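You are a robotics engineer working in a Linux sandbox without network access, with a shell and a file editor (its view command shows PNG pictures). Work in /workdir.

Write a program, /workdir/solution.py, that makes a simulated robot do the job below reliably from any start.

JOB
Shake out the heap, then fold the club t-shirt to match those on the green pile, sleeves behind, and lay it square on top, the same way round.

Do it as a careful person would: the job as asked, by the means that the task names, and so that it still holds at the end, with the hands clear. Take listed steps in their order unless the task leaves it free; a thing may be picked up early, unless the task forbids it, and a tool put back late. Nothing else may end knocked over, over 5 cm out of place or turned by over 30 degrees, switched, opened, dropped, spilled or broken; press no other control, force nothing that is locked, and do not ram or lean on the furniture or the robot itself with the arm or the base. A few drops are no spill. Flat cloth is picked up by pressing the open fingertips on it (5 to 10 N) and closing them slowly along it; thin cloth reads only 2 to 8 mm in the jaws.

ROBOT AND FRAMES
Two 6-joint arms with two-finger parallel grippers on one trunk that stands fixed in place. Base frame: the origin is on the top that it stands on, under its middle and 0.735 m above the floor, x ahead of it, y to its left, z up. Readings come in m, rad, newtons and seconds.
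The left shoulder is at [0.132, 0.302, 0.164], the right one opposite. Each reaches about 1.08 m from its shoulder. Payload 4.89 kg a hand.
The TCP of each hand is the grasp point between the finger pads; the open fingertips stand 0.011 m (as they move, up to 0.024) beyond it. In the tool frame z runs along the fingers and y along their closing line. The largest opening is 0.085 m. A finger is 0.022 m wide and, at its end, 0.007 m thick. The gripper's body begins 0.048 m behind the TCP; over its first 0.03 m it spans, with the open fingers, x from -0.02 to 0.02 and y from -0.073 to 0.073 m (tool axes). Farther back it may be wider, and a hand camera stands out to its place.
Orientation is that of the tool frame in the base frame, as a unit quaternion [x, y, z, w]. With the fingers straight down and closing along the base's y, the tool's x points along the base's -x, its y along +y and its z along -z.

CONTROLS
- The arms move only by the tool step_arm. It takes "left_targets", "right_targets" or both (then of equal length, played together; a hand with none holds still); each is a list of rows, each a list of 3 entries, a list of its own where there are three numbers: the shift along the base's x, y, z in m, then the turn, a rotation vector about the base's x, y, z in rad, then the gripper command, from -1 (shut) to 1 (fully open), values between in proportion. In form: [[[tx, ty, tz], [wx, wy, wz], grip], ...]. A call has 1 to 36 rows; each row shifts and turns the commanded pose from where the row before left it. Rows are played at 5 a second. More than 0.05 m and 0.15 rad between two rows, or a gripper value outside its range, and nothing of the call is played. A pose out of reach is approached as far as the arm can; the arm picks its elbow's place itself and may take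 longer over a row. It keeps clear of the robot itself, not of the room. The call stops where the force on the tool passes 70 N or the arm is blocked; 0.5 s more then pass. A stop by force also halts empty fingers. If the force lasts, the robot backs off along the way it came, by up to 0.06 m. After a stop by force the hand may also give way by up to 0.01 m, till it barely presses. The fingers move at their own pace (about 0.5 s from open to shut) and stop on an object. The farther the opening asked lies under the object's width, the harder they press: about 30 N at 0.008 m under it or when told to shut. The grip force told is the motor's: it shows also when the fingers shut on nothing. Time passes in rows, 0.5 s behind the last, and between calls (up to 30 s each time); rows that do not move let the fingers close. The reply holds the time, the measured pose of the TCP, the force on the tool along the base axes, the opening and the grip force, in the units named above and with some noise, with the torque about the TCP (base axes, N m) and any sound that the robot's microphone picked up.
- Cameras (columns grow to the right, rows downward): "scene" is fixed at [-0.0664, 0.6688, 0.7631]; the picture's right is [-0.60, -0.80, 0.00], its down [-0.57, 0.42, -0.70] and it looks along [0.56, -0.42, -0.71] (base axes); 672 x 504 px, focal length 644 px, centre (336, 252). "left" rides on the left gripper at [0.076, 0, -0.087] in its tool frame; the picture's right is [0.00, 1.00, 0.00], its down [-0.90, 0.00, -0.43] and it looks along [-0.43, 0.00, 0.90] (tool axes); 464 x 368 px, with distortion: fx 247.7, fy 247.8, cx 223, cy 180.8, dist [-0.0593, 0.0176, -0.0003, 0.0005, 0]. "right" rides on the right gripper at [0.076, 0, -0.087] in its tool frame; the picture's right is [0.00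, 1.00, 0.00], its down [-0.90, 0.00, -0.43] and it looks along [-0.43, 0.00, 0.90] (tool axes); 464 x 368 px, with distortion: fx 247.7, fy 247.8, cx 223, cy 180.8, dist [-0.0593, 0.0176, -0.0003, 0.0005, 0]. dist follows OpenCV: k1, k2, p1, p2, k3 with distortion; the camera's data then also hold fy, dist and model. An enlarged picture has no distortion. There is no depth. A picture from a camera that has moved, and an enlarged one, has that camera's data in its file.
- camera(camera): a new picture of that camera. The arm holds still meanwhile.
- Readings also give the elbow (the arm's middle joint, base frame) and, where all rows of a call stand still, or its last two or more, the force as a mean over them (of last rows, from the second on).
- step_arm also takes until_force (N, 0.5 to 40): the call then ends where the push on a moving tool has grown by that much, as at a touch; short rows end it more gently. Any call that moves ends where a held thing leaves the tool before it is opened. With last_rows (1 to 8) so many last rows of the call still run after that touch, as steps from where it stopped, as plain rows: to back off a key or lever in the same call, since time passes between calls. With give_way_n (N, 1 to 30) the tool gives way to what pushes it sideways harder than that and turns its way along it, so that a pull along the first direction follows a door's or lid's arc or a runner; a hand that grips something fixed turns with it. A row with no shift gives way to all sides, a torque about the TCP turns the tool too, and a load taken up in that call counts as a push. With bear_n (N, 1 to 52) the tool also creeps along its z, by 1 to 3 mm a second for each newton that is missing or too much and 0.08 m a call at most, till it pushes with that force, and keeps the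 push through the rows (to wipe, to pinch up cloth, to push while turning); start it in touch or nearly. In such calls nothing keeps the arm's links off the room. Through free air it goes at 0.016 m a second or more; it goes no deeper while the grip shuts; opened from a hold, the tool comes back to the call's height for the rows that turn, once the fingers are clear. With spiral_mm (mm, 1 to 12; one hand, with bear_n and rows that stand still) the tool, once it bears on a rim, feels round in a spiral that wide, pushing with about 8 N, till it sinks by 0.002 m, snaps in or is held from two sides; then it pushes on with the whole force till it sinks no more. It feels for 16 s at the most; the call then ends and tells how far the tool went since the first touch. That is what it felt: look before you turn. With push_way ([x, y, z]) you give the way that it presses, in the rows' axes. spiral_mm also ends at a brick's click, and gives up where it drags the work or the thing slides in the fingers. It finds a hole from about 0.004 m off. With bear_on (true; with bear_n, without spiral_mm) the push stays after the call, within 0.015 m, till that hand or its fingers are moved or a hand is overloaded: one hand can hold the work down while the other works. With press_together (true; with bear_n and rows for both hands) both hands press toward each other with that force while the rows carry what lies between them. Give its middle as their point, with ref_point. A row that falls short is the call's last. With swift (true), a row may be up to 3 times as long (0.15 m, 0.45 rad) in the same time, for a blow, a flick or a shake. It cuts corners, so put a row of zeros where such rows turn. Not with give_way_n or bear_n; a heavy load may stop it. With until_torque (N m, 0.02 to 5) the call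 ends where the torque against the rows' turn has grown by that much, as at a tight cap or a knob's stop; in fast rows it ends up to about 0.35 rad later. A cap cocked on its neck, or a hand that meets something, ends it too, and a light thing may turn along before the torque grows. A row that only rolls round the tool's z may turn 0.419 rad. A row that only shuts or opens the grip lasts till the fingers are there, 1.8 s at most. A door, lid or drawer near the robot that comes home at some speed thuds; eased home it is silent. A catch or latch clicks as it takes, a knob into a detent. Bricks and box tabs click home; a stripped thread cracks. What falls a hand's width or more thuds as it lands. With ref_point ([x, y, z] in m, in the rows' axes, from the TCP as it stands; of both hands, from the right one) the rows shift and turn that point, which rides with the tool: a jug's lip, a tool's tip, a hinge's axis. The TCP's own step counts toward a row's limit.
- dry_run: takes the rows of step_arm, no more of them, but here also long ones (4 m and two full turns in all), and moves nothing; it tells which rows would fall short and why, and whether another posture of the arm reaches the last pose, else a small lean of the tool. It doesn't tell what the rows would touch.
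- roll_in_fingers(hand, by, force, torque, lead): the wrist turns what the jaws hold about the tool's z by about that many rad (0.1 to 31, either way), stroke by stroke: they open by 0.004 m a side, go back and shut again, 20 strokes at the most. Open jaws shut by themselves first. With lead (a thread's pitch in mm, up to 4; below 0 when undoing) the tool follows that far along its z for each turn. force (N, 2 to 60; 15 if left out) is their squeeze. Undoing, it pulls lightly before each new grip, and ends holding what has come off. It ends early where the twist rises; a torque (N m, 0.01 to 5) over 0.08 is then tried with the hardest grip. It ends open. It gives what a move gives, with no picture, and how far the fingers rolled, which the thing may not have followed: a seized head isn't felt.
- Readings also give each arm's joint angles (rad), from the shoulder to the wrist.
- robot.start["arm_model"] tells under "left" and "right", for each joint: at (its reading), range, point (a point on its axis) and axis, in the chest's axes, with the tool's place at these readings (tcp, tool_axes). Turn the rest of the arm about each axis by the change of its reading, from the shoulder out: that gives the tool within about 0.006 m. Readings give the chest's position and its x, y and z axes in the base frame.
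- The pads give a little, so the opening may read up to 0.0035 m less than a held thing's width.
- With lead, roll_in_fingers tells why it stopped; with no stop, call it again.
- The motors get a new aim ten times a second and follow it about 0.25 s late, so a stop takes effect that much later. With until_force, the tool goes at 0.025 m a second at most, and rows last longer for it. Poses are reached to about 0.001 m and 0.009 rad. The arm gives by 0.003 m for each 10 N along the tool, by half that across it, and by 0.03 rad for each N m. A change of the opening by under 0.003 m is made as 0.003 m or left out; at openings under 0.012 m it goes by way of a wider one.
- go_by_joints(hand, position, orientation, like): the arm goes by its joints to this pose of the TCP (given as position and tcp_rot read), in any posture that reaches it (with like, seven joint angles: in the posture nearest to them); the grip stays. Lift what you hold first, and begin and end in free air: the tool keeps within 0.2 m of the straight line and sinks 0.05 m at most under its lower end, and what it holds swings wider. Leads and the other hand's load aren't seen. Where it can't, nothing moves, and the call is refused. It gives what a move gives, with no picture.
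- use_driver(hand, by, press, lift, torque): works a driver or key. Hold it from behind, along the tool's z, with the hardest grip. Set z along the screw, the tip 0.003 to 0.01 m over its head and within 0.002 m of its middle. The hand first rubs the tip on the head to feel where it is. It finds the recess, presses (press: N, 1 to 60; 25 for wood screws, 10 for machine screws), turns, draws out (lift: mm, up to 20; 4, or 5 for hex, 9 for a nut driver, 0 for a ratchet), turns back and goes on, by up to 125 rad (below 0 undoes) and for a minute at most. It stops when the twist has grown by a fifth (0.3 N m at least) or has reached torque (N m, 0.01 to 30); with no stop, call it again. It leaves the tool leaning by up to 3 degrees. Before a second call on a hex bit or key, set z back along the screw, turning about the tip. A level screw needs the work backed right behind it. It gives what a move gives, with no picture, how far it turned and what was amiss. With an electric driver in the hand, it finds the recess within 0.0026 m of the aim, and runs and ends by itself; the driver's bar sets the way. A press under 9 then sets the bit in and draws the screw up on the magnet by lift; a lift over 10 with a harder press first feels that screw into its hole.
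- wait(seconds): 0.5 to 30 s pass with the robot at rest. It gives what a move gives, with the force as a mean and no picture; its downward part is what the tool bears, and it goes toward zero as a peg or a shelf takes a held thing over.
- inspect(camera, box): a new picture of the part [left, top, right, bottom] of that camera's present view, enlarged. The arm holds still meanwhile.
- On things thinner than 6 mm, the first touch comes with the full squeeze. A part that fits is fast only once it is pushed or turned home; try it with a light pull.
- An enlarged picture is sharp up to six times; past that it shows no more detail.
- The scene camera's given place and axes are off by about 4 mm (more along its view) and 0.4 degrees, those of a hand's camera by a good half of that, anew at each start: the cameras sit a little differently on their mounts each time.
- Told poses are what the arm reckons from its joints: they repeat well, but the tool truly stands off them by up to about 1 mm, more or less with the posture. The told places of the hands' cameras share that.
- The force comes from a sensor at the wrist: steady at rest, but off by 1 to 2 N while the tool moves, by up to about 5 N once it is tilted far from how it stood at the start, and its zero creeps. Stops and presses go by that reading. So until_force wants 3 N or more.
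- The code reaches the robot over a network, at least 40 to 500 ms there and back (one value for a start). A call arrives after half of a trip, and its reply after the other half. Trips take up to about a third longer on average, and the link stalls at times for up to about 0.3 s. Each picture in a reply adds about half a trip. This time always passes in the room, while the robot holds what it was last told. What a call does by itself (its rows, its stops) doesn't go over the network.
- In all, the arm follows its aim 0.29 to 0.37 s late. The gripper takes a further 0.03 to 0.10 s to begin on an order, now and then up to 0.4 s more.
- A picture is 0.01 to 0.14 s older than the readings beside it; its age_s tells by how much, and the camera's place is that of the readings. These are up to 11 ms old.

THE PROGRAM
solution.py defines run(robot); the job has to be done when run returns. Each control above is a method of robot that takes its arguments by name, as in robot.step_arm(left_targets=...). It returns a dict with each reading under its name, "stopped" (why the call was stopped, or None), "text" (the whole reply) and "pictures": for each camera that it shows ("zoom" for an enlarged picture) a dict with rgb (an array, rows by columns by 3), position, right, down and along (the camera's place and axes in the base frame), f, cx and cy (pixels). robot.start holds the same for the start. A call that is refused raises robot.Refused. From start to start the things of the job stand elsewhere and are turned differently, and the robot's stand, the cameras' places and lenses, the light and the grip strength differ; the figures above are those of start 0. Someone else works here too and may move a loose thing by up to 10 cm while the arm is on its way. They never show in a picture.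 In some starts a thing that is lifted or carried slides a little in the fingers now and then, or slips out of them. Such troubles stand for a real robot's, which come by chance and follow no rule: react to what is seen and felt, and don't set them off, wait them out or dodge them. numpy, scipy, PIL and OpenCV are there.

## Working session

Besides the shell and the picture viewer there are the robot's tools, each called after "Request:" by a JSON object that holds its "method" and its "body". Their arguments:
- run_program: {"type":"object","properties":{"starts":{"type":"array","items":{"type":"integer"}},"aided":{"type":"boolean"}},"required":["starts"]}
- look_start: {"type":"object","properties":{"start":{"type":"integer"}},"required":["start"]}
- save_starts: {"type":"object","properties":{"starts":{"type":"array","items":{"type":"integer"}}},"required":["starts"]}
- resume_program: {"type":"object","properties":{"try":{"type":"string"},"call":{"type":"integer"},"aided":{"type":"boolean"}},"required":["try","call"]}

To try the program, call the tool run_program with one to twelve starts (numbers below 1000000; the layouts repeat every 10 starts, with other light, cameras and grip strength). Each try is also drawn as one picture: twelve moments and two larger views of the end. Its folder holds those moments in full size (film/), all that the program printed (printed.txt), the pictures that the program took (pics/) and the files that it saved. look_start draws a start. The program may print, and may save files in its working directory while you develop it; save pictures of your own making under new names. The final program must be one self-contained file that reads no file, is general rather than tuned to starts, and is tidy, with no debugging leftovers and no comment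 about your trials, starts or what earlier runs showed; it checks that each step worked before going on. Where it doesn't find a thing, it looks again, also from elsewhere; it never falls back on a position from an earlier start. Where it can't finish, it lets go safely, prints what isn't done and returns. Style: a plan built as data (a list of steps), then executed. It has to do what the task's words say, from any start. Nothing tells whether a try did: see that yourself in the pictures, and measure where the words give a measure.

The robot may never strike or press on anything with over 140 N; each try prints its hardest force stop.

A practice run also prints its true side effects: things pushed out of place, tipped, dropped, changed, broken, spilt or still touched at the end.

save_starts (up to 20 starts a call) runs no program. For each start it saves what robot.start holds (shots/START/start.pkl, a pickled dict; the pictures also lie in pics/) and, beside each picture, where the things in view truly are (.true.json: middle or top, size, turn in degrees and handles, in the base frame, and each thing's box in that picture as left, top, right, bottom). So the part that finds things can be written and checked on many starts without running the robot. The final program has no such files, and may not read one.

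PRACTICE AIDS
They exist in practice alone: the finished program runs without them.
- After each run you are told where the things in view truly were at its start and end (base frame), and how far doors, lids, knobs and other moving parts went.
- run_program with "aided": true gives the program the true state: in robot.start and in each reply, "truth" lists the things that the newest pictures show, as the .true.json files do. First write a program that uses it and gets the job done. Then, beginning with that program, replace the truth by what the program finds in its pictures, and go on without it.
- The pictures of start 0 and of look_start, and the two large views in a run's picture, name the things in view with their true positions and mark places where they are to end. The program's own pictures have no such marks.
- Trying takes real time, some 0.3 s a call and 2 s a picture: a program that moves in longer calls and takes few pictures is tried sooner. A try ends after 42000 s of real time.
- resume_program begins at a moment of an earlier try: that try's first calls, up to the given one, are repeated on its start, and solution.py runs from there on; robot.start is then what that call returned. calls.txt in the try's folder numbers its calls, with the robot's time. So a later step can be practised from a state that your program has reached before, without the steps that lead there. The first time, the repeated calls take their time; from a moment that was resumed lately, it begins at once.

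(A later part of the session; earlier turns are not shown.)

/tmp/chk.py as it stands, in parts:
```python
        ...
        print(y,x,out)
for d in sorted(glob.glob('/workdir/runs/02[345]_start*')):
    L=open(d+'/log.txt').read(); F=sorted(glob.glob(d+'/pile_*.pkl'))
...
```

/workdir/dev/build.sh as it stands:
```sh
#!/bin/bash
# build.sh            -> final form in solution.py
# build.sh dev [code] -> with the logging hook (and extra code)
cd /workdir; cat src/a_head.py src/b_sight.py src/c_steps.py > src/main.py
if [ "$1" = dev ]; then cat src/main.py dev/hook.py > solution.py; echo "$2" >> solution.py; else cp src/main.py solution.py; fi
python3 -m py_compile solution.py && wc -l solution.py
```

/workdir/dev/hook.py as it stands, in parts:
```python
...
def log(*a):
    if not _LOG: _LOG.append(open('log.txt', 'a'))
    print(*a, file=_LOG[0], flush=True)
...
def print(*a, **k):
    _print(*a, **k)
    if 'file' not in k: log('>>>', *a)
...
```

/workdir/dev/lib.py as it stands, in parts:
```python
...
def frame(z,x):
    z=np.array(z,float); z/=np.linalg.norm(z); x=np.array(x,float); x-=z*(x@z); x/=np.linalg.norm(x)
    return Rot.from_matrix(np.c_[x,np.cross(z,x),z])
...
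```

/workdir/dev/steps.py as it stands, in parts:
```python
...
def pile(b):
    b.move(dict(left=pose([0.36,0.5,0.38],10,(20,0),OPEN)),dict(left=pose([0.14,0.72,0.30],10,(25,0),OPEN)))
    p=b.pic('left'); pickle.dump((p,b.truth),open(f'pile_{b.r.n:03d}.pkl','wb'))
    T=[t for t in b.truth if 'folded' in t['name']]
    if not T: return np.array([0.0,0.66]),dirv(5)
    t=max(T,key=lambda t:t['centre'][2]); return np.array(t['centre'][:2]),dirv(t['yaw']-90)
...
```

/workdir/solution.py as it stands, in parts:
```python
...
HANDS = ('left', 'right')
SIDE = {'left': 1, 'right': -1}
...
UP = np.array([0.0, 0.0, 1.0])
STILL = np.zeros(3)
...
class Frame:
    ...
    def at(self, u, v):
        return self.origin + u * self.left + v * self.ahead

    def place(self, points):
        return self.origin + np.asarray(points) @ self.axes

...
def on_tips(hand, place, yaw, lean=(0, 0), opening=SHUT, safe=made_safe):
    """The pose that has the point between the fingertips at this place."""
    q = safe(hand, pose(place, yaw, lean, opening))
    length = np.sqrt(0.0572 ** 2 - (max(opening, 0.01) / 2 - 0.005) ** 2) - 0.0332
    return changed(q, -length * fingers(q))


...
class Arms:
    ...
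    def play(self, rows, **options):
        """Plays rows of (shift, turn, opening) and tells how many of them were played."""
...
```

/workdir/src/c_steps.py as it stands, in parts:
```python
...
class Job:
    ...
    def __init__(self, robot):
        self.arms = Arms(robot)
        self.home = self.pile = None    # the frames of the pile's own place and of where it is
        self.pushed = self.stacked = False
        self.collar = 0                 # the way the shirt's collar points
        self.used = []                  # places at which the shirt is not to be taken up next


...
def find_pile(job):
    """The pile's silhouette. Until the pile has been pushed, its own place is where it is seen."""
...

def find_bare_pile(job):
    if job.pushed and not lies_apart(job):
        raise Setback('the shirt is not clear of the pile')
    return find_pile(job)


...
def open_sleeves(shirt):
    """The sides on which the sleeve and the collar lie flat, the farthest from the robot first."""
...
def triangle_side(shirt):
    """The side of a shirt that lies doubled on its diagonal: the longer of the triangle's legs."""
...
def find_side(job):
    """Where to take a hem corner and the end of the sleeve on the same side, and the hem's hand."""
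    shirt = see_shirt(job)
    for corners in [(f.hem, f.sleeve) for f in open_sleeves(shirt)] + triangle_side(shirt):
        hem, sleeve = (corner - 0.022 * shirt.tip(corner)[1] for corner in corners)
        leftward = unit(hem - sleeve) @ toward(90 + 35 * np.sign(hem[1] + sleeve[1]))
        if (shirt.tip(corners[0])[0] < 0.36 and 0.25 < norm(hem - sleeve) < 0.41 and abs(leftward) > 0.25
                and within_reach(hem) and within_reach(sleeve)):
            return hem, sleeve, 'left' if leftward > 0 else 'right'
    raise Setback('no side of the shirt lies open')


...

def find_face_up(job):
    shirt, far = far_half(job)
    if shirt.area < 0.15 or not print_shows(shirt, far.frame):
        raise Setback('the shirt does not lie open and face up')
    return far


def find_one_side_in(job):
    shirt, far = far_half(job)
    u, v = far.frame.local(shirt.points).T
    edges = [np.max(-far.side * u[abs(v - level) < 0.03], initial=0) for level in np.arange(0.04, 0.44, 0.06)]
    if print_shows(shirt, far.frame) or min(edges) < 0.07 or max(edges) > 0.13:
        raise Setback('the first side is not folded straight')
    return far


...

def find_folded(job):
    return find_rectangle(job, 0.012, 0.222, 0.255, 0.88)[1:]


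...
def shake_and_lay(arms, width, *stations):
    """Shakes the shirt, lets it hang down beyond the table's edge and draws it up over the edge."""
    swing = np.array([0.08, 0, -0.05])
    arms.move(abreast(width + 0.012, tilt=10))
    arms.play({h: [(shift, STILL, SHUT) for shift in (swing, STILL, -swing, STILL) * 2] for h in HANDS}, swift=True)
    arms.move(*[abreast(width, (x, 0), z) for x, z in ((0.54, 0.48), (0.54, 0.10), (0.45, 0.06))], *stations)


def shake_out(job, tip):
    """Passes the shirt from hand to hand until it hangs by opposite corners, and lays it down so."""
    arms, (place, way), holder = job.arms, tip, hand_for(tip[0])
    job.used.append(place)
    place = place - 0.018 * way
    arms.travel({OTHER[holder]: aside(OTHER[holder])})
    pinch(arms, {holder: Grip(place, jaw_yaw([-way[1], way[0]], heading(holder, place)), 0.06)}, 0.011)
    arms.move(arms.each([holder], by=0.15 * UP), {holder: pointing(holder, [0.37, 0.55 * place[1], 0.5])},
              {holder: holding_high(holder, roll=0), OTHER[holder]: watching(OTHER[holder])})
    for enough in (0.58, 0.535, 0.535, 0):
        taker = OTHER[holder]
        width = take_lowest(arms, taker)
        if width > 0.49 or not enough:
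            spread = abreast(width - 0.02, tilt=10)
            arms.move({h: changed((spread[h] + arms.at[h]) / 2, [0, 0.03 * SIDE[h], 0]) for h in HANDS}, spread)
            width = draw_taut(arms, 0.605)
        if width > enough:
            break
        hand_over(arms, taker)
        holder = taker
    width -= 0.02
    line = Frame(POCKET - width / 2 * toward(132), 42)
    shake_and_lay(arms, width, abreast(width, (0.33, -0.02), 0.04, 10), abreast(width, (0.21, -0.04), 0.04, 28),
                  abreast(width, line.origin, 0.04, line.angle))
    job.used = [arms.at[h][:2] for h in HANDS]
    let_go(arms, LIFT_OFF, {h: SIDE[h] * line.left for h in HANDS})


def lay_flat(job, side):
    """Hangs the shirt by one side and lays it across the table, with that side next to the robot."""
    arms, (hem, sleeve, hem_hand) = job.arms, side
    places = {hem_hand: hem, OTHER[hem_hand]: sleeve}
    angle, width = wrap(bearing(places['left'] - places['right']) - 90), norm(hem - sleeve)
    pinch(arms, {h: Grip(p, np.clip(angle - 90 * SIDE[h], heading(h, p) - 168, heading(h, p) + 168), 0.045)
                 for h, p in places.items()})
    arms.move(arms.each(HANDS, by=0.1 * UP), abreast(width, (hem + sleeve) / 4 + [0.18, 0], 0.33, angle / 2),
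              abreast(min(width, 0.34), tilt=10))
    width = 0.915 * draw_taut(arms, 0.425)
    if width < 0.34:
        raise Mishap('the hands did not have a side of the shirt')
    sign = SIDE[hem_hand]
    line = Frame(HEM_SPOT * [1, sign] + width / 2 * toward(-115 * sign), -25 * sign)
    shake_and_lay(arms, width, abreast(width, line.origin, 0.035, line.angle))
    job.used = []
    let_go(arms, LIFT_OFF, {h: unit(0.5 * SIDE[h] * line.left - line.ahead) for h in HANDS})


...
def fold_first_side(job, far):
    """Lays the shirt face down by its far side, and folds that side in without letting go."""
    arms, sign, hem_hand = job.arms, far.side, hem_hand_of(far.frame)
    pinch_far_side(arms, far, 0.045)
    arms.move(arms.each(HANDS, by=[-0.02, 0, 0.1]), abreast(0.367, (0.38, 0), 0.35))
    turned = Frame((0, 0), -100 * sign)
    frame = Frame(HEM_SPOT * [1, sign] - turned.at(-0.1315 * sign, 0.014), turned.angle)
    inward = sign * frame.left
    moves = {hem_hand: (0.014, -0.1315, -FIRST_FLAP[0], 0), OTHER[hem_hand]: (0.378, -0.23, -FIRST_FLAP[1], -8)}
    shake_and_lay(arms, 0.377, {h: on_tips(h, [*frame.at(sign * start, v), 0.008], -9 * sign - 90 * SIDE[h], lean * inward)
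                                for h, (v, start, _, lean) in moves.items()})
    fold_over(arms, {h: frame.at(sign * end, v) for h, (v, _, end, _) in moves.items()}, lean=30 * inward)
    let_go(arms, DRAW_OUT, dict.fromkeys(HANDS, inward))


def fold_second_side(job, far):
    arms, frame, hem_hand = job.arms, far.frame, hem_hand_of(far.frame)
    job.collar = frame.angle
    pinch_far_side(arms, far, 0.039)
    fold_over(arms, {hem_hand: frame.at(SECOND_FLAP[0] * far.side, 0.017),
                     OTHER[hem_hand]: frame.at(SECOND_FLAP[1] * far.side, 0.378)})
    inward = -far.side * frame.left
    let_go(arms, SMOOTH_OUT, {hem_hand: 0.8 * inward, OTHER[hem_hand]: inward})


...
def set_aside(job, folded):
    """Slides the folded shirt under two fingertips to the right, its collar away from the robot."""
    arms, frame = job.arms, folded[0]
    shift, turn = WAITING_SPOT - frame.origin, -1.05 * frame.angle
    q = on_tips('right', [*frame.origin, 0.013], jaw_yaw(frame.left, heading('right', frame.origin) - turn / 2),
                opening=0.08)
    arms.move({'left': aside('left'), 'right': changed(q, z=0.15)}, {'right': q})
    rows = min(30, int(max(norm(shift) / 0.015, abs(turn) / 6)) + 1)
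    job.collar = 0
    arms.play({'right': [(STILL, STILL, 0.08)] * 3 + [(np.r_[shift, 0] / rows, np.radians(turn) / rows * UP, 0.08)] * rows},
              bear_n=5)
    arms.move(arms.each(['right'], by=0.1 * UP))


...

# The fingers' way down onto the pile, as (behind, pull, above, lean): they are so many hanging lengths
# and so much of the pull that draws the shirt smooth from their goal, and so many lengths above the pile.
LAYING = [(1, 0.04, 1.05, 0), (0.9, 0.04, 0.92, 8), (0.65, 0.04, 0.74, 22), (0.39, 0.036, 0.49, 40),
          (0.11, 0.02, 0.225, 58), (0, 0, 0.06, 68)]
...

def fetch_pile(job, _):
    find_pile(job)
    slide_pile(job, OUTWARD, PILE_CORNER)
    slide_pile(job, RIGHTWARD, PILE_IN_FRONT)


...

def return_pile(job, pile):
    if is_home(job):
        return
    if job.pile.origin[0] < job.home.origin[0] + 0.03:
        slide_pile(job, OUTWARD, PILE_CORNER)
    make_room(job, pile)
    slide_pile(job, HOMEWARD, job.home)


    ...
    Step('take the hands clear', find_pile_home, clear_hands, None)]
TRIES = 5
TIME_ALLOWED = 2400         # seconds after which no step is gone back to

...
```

Request:
{"method": "run_program", "body": {"starts": [38,39,40,41,42,43], "aided": true}}

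```text
start 38: the program ran to its end; ended at 424 s after 162 calls; force stops 0; side effects: none; picture: runs/026_start38/film.png
truly, at the start (base frame, m): green club t-shirt middle [0.301, 0.453, 0.03], its own corners (two of the hem, then the upper outer ends) [[0.381, 0.458, 0.002], [0.302, 0.483, 0.005], [0.285, 0.537, 0.001], [0.383, 0.386, 0.001]], the middle of its top edge [0.201, 0.444, 0.009], 18% lying open
truly, at the end (base frame, m): green club t-shirt middle [0.017, 0.639, 0.055], its own corners (two of the hem, then the upper outer ends) [[-0.021, 0.517, 0.048], [-0.087, 0.668, 0.056], [-0.017, 0.593, 0.054], [-0.029, 0.651, 0.064]], the middle of its top edge [-0.103, 0.599, 0.037], 30% lying open
Failed to lay the shirt flat: the hands did not have a side of the shirt.
Cannot lay the shirt flat yet: no side of the shirt lies open.
The shirt lies folded on the pile.
real 4790 calls 162

start 39: the program ran to its end; ended at 375 s after 139 calls; force stops 0; side effects: none; picture: runs/026_start39/film.png
truly, at the start (base frame, m): green club t-shirt middle [0.289, 0.452, 0.03], its own corners (two of the hem, then the upper outer ends) [[0.228, 0.505, 0.002], [0.267, 0.432, 0.005], [0.241, 0.381, 0.001], [0.278, 0.557, 0.001]], the middle of its top edge [0.367, 0.388, 0.009], 18% lying open
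truly, at the end (base frame, m): green club t-shirt middle [0.083, 0.648, 0.056], its own corners (two of the hem, then the upper outer ends) [[-0.005, 0.588, 0.045], [-0.013, 0.68, 0.052], [0.049, 0.61, 0.061], [0.054, 0.675, 0.061]], the middle of its top edge [-0.049, 0.641, 0.041], 29% lying open
Cannot turn it over and fold one side in yet: the shirt does not lie open and face up.
The shirt lies folded on the pile.
real 4230 calls 139

start 40: the program ran to its end; ended at 354 s after 139 calls; force stops 0; side effects: none; picture: runs/026_start40/film.png
truly, at the start (base frame, m): green club t-shirt middle [0.289, 0.454, 0.03], its own corners (two of the hem, then the upper outer ends) [[0.24, 0.516, 0.002], [0.264, 0.437, 0.005], [0.229, 0.392, 0.001], [0.298, 0.558, 0.001]], the middle of its top edge [0.354, 0.375, 0.009], 17% lying open
truly, at the end (base frame, m): green club t-shirt middle [0.062, 0.631, 0.054], its own corners (two of the hem, then the upper outer ends) [[-0.05, 0.59, 0.048], [-0.044, 0.664, 0.051], [0.021, 0.608, 0.048], [0.034, 0.643, 0.064]], the middle of its top edge [-0.063, 0.615, 0.043], 29% lying open
Cannot turn it over and fold one side in yet: the shirt does not lie open and face up.
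The shirt lies folded on the pile.
real 4078 calls 139

start 41: the program ran to its end; ended at 1157 s after 430 calls; force stops 0; side effects: none; picture: runs/026_start41/film.png
truly, at the start (base frame, m): green club t-shirt middle [0.296, 0.457, 0.03], its own corners (two of the hem, then the upper outer ends) [[0.335, 0.527, 0.002], [0.271, 0.474, 0.005], [0.216, 0.489, 0.001], [0.396, 0.488, 0.001]], the middle of its top edge [0.249, 0.367, 0.009], 17% lying open
truly, at the end (base frame, m): green club t-shirt middle [0.019, 0.638, 0.053], its own corners (two of the hem, then the upper outer ends) [[-0.053, 0.522, 0.043], [-0.091, 0.656, 0.047], [-0.004, 0.594, 0.055], [-0.013, 0.636, 0.064]], the middle of its top edge [-0.108, 0.596, 0.042], 31% lying open
Cannot turn it over and fold one side in yet: the shirt does not lie flat.
Cannot see that it lies square yet: the shirt does not lie square on the pile.
Cannot turn it over and fold one side in yet: the shirt does not lie flat.
Cannot turn it over and fold one side in yet: the shirt does not lie flat.
Cannot turn it over and fold one side in yet: the shirt does not lie flat.
Cannot turn it over and fold one side in yet: the shirt does not lie flat.
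Cannot set it aside yet: the shirt is not folded square.
Cannot turn it over and fold one side in yet: the shirt does not lie flat.
Cannot lay the shirt flat yet: no side of the shirt lies open.
Cannot turn it over and fold one side in yet: the shirt does not lie open and face up.
The shirt lies folded on the pile.
real 12663 calls 430

start 42: the program ran to its end; ended at 338 s after 130 calls; force stops 0; side effects: none; picture: runs/026_start42/film.png
truly, at the start (base frame, m): green club t-shirt middle [0.292, 0.456, 0.03], its own corners (two of the hem, then the upper outer ends) [[0.279, 0.535, 0.002], [0.262, 0.454, 0.005], [0.209, 0.432, 0.001], [0.351, 0.543, 0.001]], the middle of its top edge [0.31, 0.356, 0.009], 18% lying open
truly, at the end (base frame, m): green club t-shirt middle [0.018, 0.64, 0.053], its own corners (two of the hem, then the upper outer ends) [[-0.065, 0.549, 0.046], [-0.089, 0.679, 0.05], [-0.017, 0.619, 0.065], [-0.035, 0.672, 0.05]], the middle of its top edge [-0.111, 0.607, 0.033], 31% lying open
The shirt lies folded on the pile.
real 3784 calls 130

start 43: the program ran to its end; ended at 1071 s after 388 calls; force stops 0; side effects: none; picture: runs/026_start43/film.png
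truly, at the start (base frame, m): green club t-shirt middle [0.296, 0.457, 0.03], its own corners (two of the hem, then the upper outer ends) [[0.331, 0.529, 0.002], [0.27, 0.473, 0.005], [0.214, 0.485, 0.001], [0.394, 0.494, 0.001]], the middle of its top edge [0.253, 0.365, 0.009], 18% lying open
truly, at the end (base frame, m): green club t-shirt middle [0.069, 0.658, 0.056], its own corners (two of the hem, then the upper outer ends) [[-0.023, 0.595, 0.046], [-0.018, 0.698, 0.055], [0.024, 0.64, 0.069], [0.045, 0.682, 0.057]], the middle of its top edge [-0.061, 0.653, 0.043], 29% lying open
Cannot lay the shirt flat yet: no side of the shirt lies open.
Failed to shake out the heap: the cloth slipped from the fingers.
Cannot lay the shirt flat yet: no side of the shirt lies open.
Cannot turn it over and fold one side in yet: the shirt does not lie flat.
Cannot lay the shirt flat yet: no side of the shirt lies open.
Cannot turn it over and fold one side in yet: the shirt does not lie flat.
Cannot lay the shirt flat yet: no side of the shirt lies open.
Cannot shake out the heap yet: it has been tried often enough.
Cannot turn it over and fold one side in yet: the shirt does not lie flat.
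Cannot turn it over and fold one side in yet: the shirt does not lie flat.
Cannot turn it over and fold one side in yet: the shirt does not lie flat.
Cannot turn it over and fold one side in yet: the shirt does not lie flat.
Cannot turn it over and fold one side in yet: the shirt does not lie flat.
Cannot lay the shirt flat yet: it has been tried often enough.
Cannot turn it over and fold one side in yet: the shirt does not lie flat.
Cannot turn it over and fold one side in yet: the shirt does not lie open and face up.
The shirt lies folded on the pile.
real 13605 calls 388
```

```bash
cd /workdir; python3 dev/res.py 026 stacked 4 360; cp m.png m_st.png; sed -i 's/02\[345\]_start/026_start/' /tmp/chk.py; python3 /tmp/chk.py | tail -8; python3 dev/res.py 026 flat 7 230; for s in 41 43; do echo == $s; grep -E "^>>>|^  = (shake_out|lay_flat|draw_taut|fold_first_side|take_off|take_lowest)" runs/026_start$s/log.txt | sed -e 's/^  = //' -e 's/>>> //' | cut -c1-70 | tr '\n' '|' | sed -e 's/take_lowest c[0-9]* /L/g' -e 's/draw_taut c[0-9]* /T/g' -e 's/Cannot turn it over and fold one side in yet: the shirt does not/NOT/g' -e 's/Cannot lay the shirt flat yet: no side of the shirt lies open./NOSIDE/g' -e 's/Failed to lay the shirt flat: /F:/g'; echo; done
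```

```text
start38/pile_138.pkl [] corners [[-106, -111], [106, -108], [-106, 107], [94, 115]] hem [[-104, -79], [61, -82]] neck [   4. -124.] top 0.078 open 0.3
start39/pile_115.pkl [] corners [[-92, -119], [111, -105], [-103, 107], [96, 125]] hem [[-49, -86], [44, -83]] neck [   9. -124.] top 0.078 open 0.29
start40/pile_115.pkl [] corners [[-112, -93], [100, -101], [-111, 118], [111, 119]] hem [[-38, -99], [36, -90]] neck [ -12. -111.] top 0.078 open 0.3
start41/pile_115.pkl [] corners [[-125, -97], [120, -105], [-106, 108], [98, 124]] hem [[-102, -103], [71, -92]] neck [   8. -121.] top 0.077 open 0.31
start41/pile_406.pkl [] corners [[-111, -103], [103, -113], [-116, 114], [102, 122]] hem [[-90, -94], [51, -86]] neck [  -1. -122.] top 0.075 open 0.31
start42/pile_107.pkl [] corners [[-100, -117], [112, -111], [-108, 114], [98, 120]] hem [[-67, -99], [66, -88]] neck [   1. -127.] top 0.073 open 0.31
start43/pile_364.pkl [] corners [[-110, -101], [100, -101], [-102, 119], [107, 125]] hem [[-68, -76], [35, -71]] neck [  -9. -114.] top 0.078 open 0.3
-0.115 0.327 [array([0., 9.]), array([-0., -9.])]
026_start38/pile_138.pkl u [-113.  108.] w 220 v [-118.  121.] print [ 2. 27.] neck [   6. -122.] area 0.0489
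026_start39/pile_115.pkl u [-105.  111.] w 217 v [-123.  125.] print [ 1. 27.] neck [  10. -125.] area 0.0493
026_start40/pile_115.pkl u [-118.  111.] w 229 v [-119.  129.] print [-3. 45.] neck [ -11. -106.] area 0.0511
026_start41/pile_115.pkl u [-126.  120.] w 246 v [-126.  126.] print [ 5. 33.] neck [  10. -120.] area 0.0545
026_start41/pile_406.pkl u [-122.  112.] w 234 v [-127.  127.] print [ 4. 31.] neck [  -1. -121.] area 0.0542
026_start42/pile_107.pkl u [-114.  112.] w 227 v [-124.  122.] print [-4. 24.] neck [   2. -122.] area 0.0514
026_start43/pile_364.pkl u [-110.  104.] w 215 v [-116.  130.] print [-5. 33.] neck [  -6. -113.] area 0.0493
== 41
L.469 |L.553 |T.601 |shake_out c27  |T.388 |lay_flat c38  |NOT lie f|T.414 |lay_flat c51  |fold_first_side c62  |Cannot see that it lies square yet: the shirt does not lie square on t|take_off c139  |L.258 |L.537 |T.597 |shake_out c171  |T.388 |lay_flat c182  |NOT lie f|T.388 |lay_flat c195  |NOT lie f|T.387 |lay_flat c208  |NOT lie f|T.387 |lay_flat c221  |NOT lie f|T.39 |lay_flat c234  |fold_first_side c245  |Cannot set it aside yet: the shirt is not folded square.|take_off c266  |L.354 |L.531 |T.582 |shake_out c292  |T.402 |lay_flat c303  |NOT lie f|NOSIDE|L.522 |T.603 |shake_out c324  |T.418 |lay_flat c335  |NOT lie o|T.416 |lay_flat c348  |fold_first_side c359  |The shirt lies folded on the pile.|
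== 43
L.464 |L.528 |T.58 |shake_out c27  |NOSIDE|L.525 |Failed to shake out the heap: the cloth slipped from the fingers.|L.292 |L.533 |T.592 |shake_out c75  |NOSIDE|L.433 |L.523 |T.551 |shake_out c99  |T.421 |lay_flat c110  |NOT lie f|NOSIDE|L.482 |L.526 |T.561 |shake_out c136  |T.397 |lay_flat c147  |NOT lie f|NOSIDE|Cannot shake out the heap yet: it has been tried often enough.|L.461 |L.523 |T.583 |shake_out c176  |T.42 |lay_flat c187  |NOT lie f|T.418 |lay_flat c200  |NOT lie f|T.419 |lay_flat c213  |NOT lie f|T.416 |lay_flat c226  |NOT lie f|T.42 |lay_flat c239  |NOT lie f|Cannot lay the shirt flat yet: it has been tried often enough.|L.483 |L.517 |T.579 |shake_out c263  |T.401 |lay_flat c274  |NOT lie f|T.404 |lay_flat c287  |NOT lie o|T.416 |lay_flat c300  |fold_first_side c311  |The shirt lies folded on the pile.|
```

View /workdir/m_st.png

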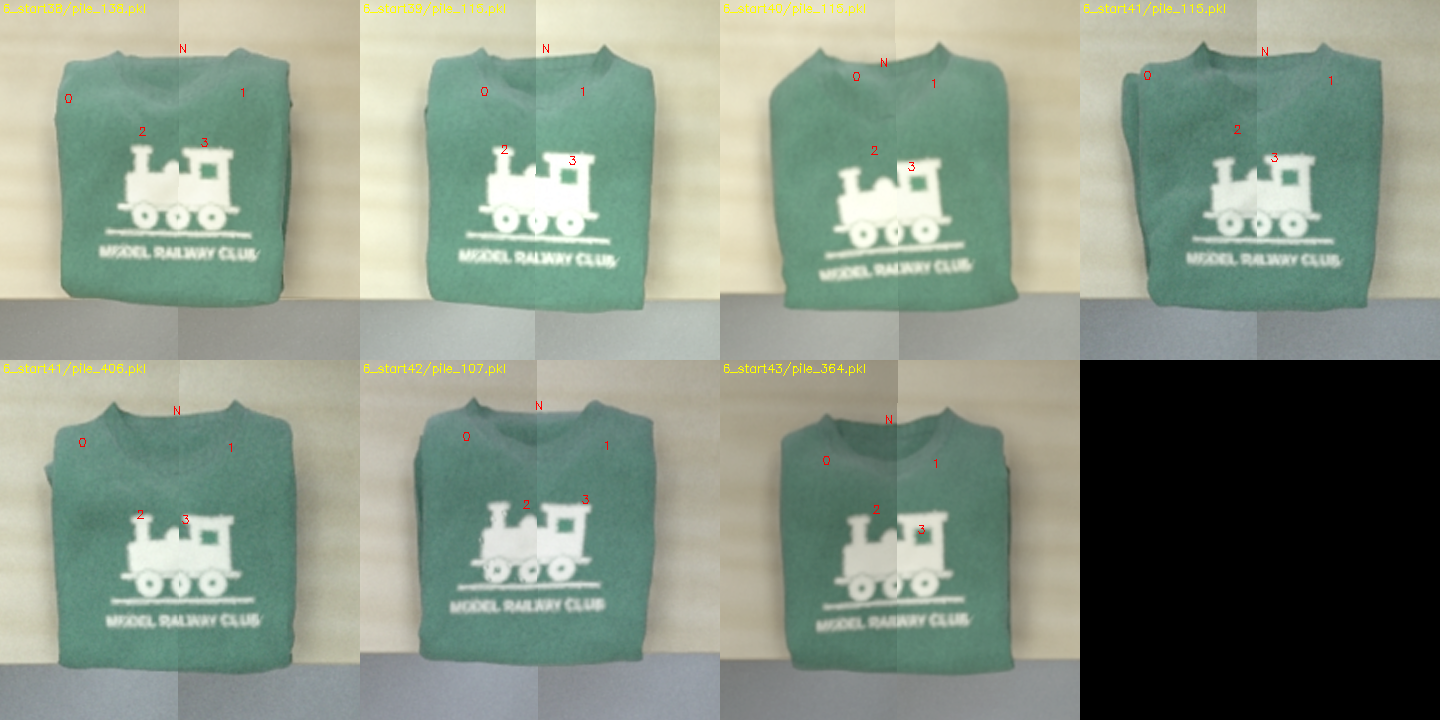

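View /workdir/m.png

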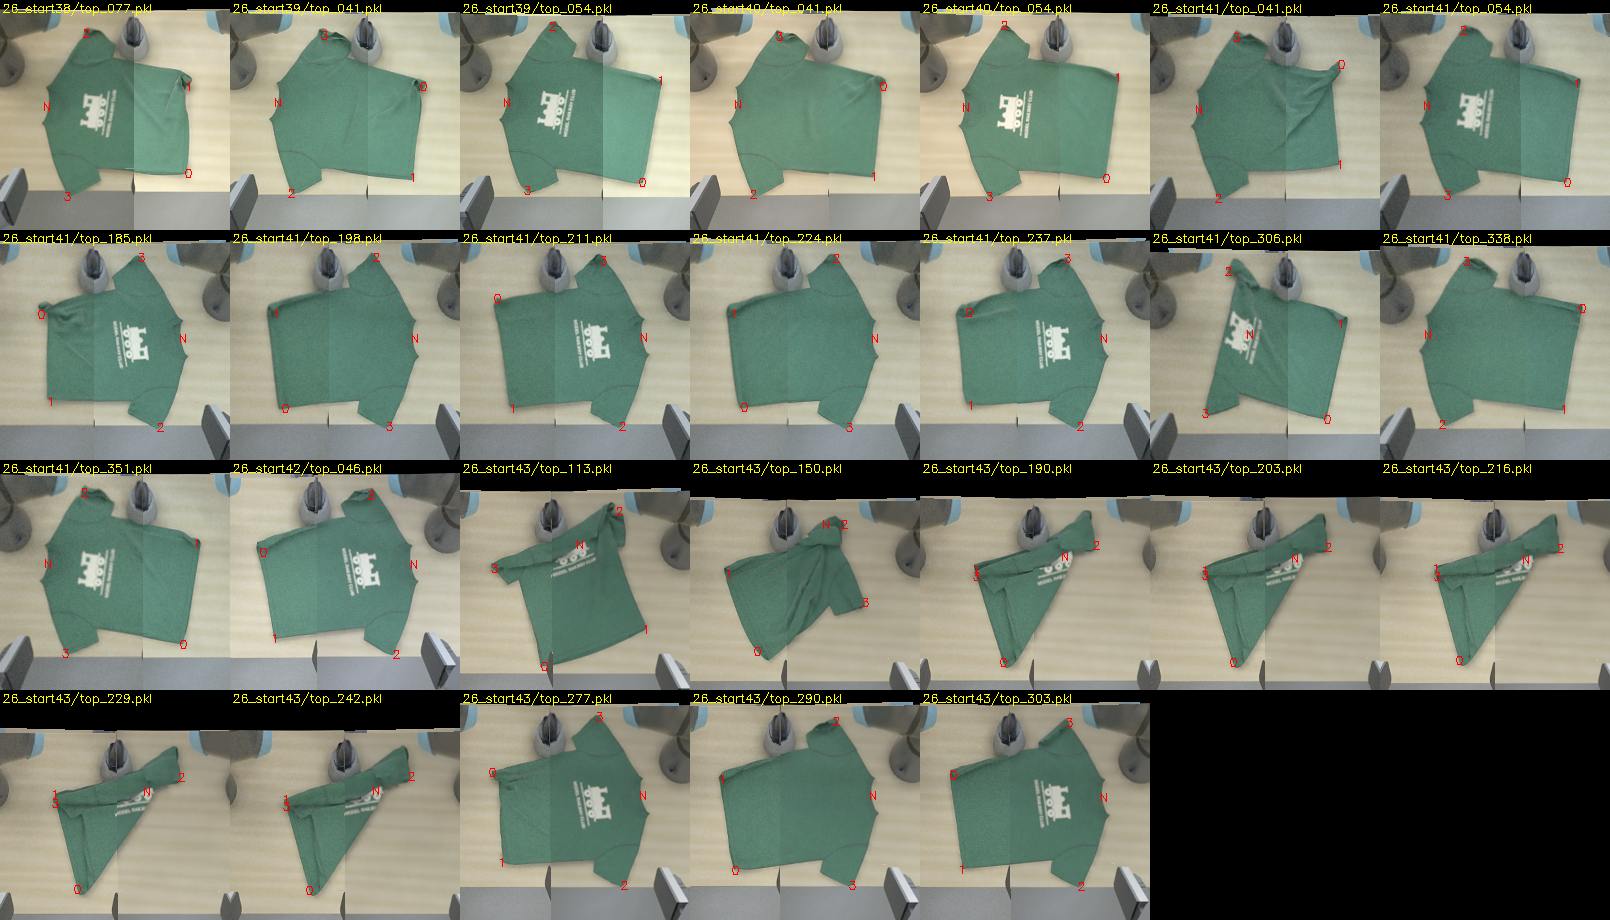

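```bash
cd /workdir; python3 - <<'E'
import glob,re,collections
C=collections.Counter()
for d in sorted(glob.glob('runs/02[1-6]_start*')):
    try: L=open(d+'/log.txt').read().split('\n')
    except: continue
    seq=None; out=[]; tri=False; T=''
    for l in L:
        if l.startswith('  = open_sleeves'): tri=l.strip().endswith('()')
        if l.startswith('  = find_side'): mark='t' if tri else 's'
        if l.startswith('  = draw_taut'): T=l.split()[-1]
        if l.startswith('  = shake_out'):
            if seq is not None: out.append(seq)
            seq=''
        elif seq is not None:
            if l.startswith('  !! lay_flat'): seq+=mark+'X '
            if l.startswith('  = lay_flat'): seq+=mark
            if l.startswith('  !! find_face_up'): seq+='D ' if 'face up' in l else 'N '
            if l.startswith('  = find_face_up'): seq+='OK'
    out.append(seq); C.update(o.strip() for o in out if o is not None)
for k,v in C.most_common(): print(v,repr(k))
E
```

```text
13 'sD sOK'
10 ''
7 'tN'
7 'sX'
6 'sOK'
5 'sN sOK'
2 'sN sD sOK'
2 'tX'
2 'sN'
1 't'
1 'sN sX'
1 'sN sN sD sOK'
1 'tN tN'
1 'sN sD sD'
1 'tOK'
1 'sN sN sN sX'
1 'sD'
1 'tN sN'
1 'tN sD sOK'
1 'sN sN sN sN sOK'
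1 'tN tN tN tN tN'
```

```bash
cd /workdir; mkdir -p dev/src_026 && cp src/*.py dev/src_026/; python3 - <<'E'
def edit(p, pairs):
    s=open(p).read()
    for a,b in pairs:
        assert s.count(a)==1,(a,s.count(a))
        s=s.replace(a,b)
    open(p,'w').write(s)
edit('src/c_steps.py',[
("        self.pushed = self.stacked = False\n",
 "        self.pushed = False             # whether the pile has been pushed\n"
 "        self.stacked = False            # whether the shirt has been laid on it\n"
 "        self.doubled = False            # whether the shirt has just been laid down by opposite corners\n"),
("    for corners in [(f.hem, f.sleeve) for f in open_sleeves(shirt)] + triangle_side(shirt):\n",
 "    sides = [(f.hem, f.sleeve) for f in open_sleeves(shirt)] + (triangle_side(shirt) if job.doubled else [])\n"
 "    for corners in sides:\n"),
("    job.used = [arms.at[h][:2] for h in HANDS]\n","    job.used, job.doubled = [arms.at[h][:2] for h in HANDS], True\n"),
("    job.used = []\n","    job.used, job.doubled = [], False\n"),
("TRIES = 5\n","TRIES = 4\n"),
("""    shake_and_lay(arms, 0.377, {h: on_tips(h, [*frame.at(sign * start, v), 0.008], -9 * sign - 90 * SIDE[h], lean * inward)
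                                for h, (v, start, _, lean) in moves.items()})
""","""    laid = {h: on_tips(h, [*frame.at(sign * start, v), 0.008], -9 * sign - 90 * SIDE[h], lean * inward)
            for h, (v, start, _, lean) in moves.items()}
    shake_and_lay(arms, 0.377, laid)
"""),
("""    job.collar = 0
    arms.play({'right': [(STILL, STILL, 0.08)] * 3 + [(np.r_[shift, 0] / rows, np.radians(turn) / rows * UP, 0.08)] * rows},
              bear_n=5)
""","""    pressing, sliding = (STILL, STILL, 0.08), (np.r_[shift, 0] / rows, np.radians(turn) / rows * UP, 0.08)
    job.collar = 0
    arms.play({'right': [pressing] * 3 + [sliding] * rows}, bear_n=5)
"""),
("""# The fingers' way down onto the pile, as (behind, pull, above, lean): they are so many hanging lengths
# and so much of the pull that draws the shirt smooth from their goal, and so many lengths above the pile.
""","""# The fingers' way down onto the pile: how far they are behind their goal in hanging lengths, the pull still
# to come that draws the shirt smooth, their height above the pile in hanging lengths, and their lean.
"""),
("""def fold_second_side(job, far):
    arms,""","""def fold_second_side(job, far):
    \"\"\"Folds the far side in over the first.\"\"\"
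    arms,"""),
("""def fetch_pile(job, _):
    find_pile(job)""","""def fetch_pile(job, _):
    \"\"\"Slides the pile round the left arm's base to where both hands reach it.\"\"\"
    find_pile(job)"""),
("""def return_pile(job, pile):
    if is_home""","""def return_pile(job, pile):
    \"\"\"Slides the pile back to its own place.\"\"\"
    if is_home"""),
("""def find_face_up(job):
    shirt""","""def find_face_up(job):
    \"\"\"The far side of the shirt, if it lies open with its print up.\"\"\"
    shirt"""),
("""def find_one_side_in(job):
    shirt""","""def find_one_side_in(job):
    \"\"\"The far side of the shirt, if it lies face down with its near side folded in straight.\"\"\"
    shirt"""),
("""def find_folded(job):
    return""","""def find_folded(job):
    \"\"\"The frame and the length of the shirt, if it lies folded to the pile's size.\"\"\"
    return"""),
("""def find_bare_pile(job):
    if""","""def find_bare_pile(job):
    \"\"\"The pile, if the shirt lies neither on it nor against it.\"\"\"
    if"""),
])
E
dev/build.sh; awk 'length>120{print FILENAME": "FNR": "length}' solution.py; python3 -m pyflakes solution.py 2>&1 | head; grep -n -i -E "start [0-9]|trial|debug|run [0-9]|truth|pickle|open\(" solution.py; sed -n 570,720p solution.py
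```

```text
1187 solution.py
python3.13: No module named pyflakes


# -------------------------------------------------------------------------------------- finding

class Job:
    """The arms, and what has been found out so far."""

    def __init__(self, robot):
        self.arms = Arms(robot)
        self.home = self.pile = None    # the frames of the pile's own place and of where it is
        self.pushed = False             # whether the pile has been pushed
        self.stacked = False            # whether the shirt has been laid on it
        self.doubled = False            # whether the shirt has just been laid down by opposite corners
        self.collar = 0                 # the way the shirt's collar points
        self.used = []                  # places at which the shirt is not to be taken up next


Flank = namedtuple('Flank', 'frame side hem sleeve')
PILE_SEARCH = [(0.05, 0.66), (0.3, 0.62), (0.3, 0.3), (0.3, 0.0)]


def see_shirt(job, height=0.003):
    """The shirt's silhouette, from over the table's middle and, if need be, from its sides."""
    pictures = []
    for view in (overview, aside):
        job.arms.travel({h: view(h) for h in HANDS})
        pictures += [job.arms.picture(h) for h in HANDS]
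        found = shapes(pictures, height, without=job.pile)
        if found and abs(found[0].centre[1]) < 0.3:
            break
    if not found:
        raise Setback('the shirt is not to be seen')
    return found[0]


def see_around(job, spot, sides=(0.03,)):
    """The green things round this spot, the nearest first, from so far to its left."""
    pictures = []
    for side in sides:
        job.arms.travel({'left': looking_down([spot[0] + 0.12, spot[1] + side, 0.42]), 'right': aside('right')})
        pictures.append(job.arms.picture('left'))
    return sorted(shapes(pictures, 0.05 if job.stacked else 0.025), key=lambda shape: norm(shape.centre - spot))


def find_pile(job):
    """The pile's silhouette. Until the pile has been pushed, its own place is where it is seen."""
    for spot in ([job.pile.origin] if job.pile else []) + PILE_SEARCH:
        for shape in see_around(job, spot):
            if len(shape.white) * CELL ** 2 < 0.005:
                continue
            angle = job.pile.angle if job.pushed else bearing(shape.white.mean(axis=0) - shape.centre)
            frame = shape.fit(PILE.values(), shape.box(angle)[0])
            if np.mean([shape.follows(part, frame) for part in PILE.values()]) > (0.5 if job.pushed else 0.8):
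                job.pile, job.home = frame, job.home if job.pushed else frame
                return shape
    raise Setback('the pile is not to be seen')


def lies_apart(job):
    """Whether the shirt is to be seen clear of the pile."""
    try:
        return beyond_pile(job.pile, see_shirt(job).rim).min() > 0.036
    except Setback:
        return False


def find_bare_pile(job):
    """The pile, if the shirt lies neither on it nor against it."""
    if job.pushed and not lies_apart(job):
        raise Setback('the shirt is not clear of the pile')
    return find_pile(job)


def hand_for(place):
    return 'left' if place[1] > 0 else 'right'


def within_reach(place):
    clear_of_mast = place[0] > 0.12 or abs(place[1]) > 0.14
    return clear_of_mast and -0.13 < place[0] < TABLE_EDGE + 0.01 and norm(place - BASE[hand_for(place)]) > 0.21


def find_tip(job):
    """A corner of cloth that stands out from the heap, and the way it points."""
    heap = see_shirt(job, 0.01)
    places = [p for p in heap.rim[::2] if within_reach(p) and norm(p - BASE[hand_for(p)]) > 0.24]
    if not places:
        raise Setback('no edge of the shirt is within reach')
    place = min(places, key=lambda p: heap.tip(p)[0] - 2 * norm(p - heap.centre)
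                + sum(norm(p - used) < 0.07 for used in job.used))
    return place, unit(heap.tip(place)[1] + unit(place - heap.centre))


def flank(shirt, frame, side):
    """One side's hem corner and sleeve end, as found on the rim."""
    return Flank(frame, side, shirt.corner(frame.place(HEM_CORNER * [side, 1]), [side, -1] @ frame.axes, 0.14),
                 shirt.corner(frame.place(SLEEVE_CORNER * [side, 1]), [side, 0.2] @ frame.axes, 0.05))


def open_sleeves(shirt):
    """The sides on which the sleeve and the collar lie flat, the farthest from the robot first."""
    found = []
    for side in (1, -1):
        parts = [SHIRT['cuff', side], SHIRT['shoulder', side], SHIRT['neck', 1], SHIRT['neck', -1]]
        shares, frame = max((([shirt.follows(part, frame) for part in parts], frame)
                             for frame in shirt.search(parts)), key=lambda item: sum(item[0]))
        if shares[0] >= 0.6 and min(shares[1], np.mean(shares[2:])) >= 0.75:
            found.append(flank(shirt, frame, side))
    return sorted((f for f in found if f.hem is not None), key=lambda f: -f.sleeve[0])


def triangle_side(shirt):
    """The side of a shirt that lies doubled on its diagonal: the longer of the triangle's legs."""
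    first = shirt.rim[np.linalg.norm(shirt.rim - shirt.centre, axis=1).argmax()]
    second = shirt.rim[np.linalg.norm(shirt.rim - first, axis=1).argmax()]
    apex = shirt.rim[abs(Frame(first, bearing(second - first)).local(shirt.rim)[:, 0]).argmax()]
    short, long = sorted((first, second), key=lambda end: norm(end - apex))
    is_triangle = shirt.area < 0.1 and norm(first - second) > 0.52 and norm(short - apex) > 0.26
    return [(apex, long)] if is_triangle else []


def find_side(job):
    """Where to take a hem corner and the end of the sleeve on the same side, and the hem's hand."""
    shirt = see_shirt(job)
    sides = [(f.hem, f.sleeve) for f in open_sleeves(shirt)] + (triangle_side(shirt) if job.doubled else [])
    for corners in sides:
        hem, sleeve = (corner - 0.022 * shirt.tip(corner)[1] for corner in corners)
        leftward = unit(hem - sleeve) @ toward(90 + 35 * np.sign(hem[1] + sleeve[1]))
        if (shirt.tip(corners[0])[0] < 0.36 and 0.25 < norm(hem - sleeve) < 0.41 and abs(leftward) > 0.25
                and within_reach(hem) and within_reach(sleeve)):
            return hem, sleeve, 'left' if leftward > 0 else 'right'
    raise Setback('no side of the shirt lies open')


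def hem_hand_of(frame):
    """The hand at the hem's end of a shirt that lies across the table."""
    return 'left' if frame.ahead[1] < 0 else 'right'


def far_half(job):
    """The shirt's silhouette and its side that lies far from the robot, if that half is flat."""
    shirt = see_shirt(job)
    for frame, side, _, _ in open_sleeves(shirt):
        parts = [part for (name, sign), part in SHIRT.items() if sign == side or name == 'neck']
        frame = shirt.fit(parts, frame)
        across = side == SIDE[hem_hand_of(frame)] and abs(frame.ahead[1]) > 0.85
        if across and min(shirt.follows(part, frame, 0.022) for part in parts) >= 0.7:
            return shirt, flank(shirt, frame, side)
    raise Setback('the shirt does not lie flat')
```

```bash
cd /workdir; dev/build.sh dev ""; python3 dev/mock2.py 0 0 0 2>&1 | tail -3; python3 dev/mock2.py 1 3 1 2>&1 | tail -3; dev/build.sh; tail -5 solution.py; python3 - <<'E'
import ast,re
s=open('/workdir/solution.py').read(); t=ast.parse(s)
names=[n.name for n in ast.walk(t) if isinstance(n,(ast.FunctionDef,ast.ClassDef))]
for n in t.body:
    if isinstance(n,ast.Assign): names+=[x.id for tg in n.targets for x in ast.walk(tg) if isinstance(x,ast.Name)]
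print('unused:',[n for n in names if len(re.findall(r'\b'+n+r'\b',s))<2])
E
cp solution.py dev/final_027.py
```

```text
1270 solution.py
The shirt lies folded on the pile.
real 14 calls 139
sim time 326.7999999999999
The shirt lies folded on the pile.
real 14 calls 140
sim time 322.79999999999995
1187 solution.py
        stand_back(job.arms)
    except Mishap:
        job.arms.play({h: [(STILL, STILL, OPEN)] * 3 for h in HANDS})
    if job.pushed and not is_home(job) and carry_out(job, GIVE_UP):
        print('The pile is not back in its place.')
unused: ['run']
```

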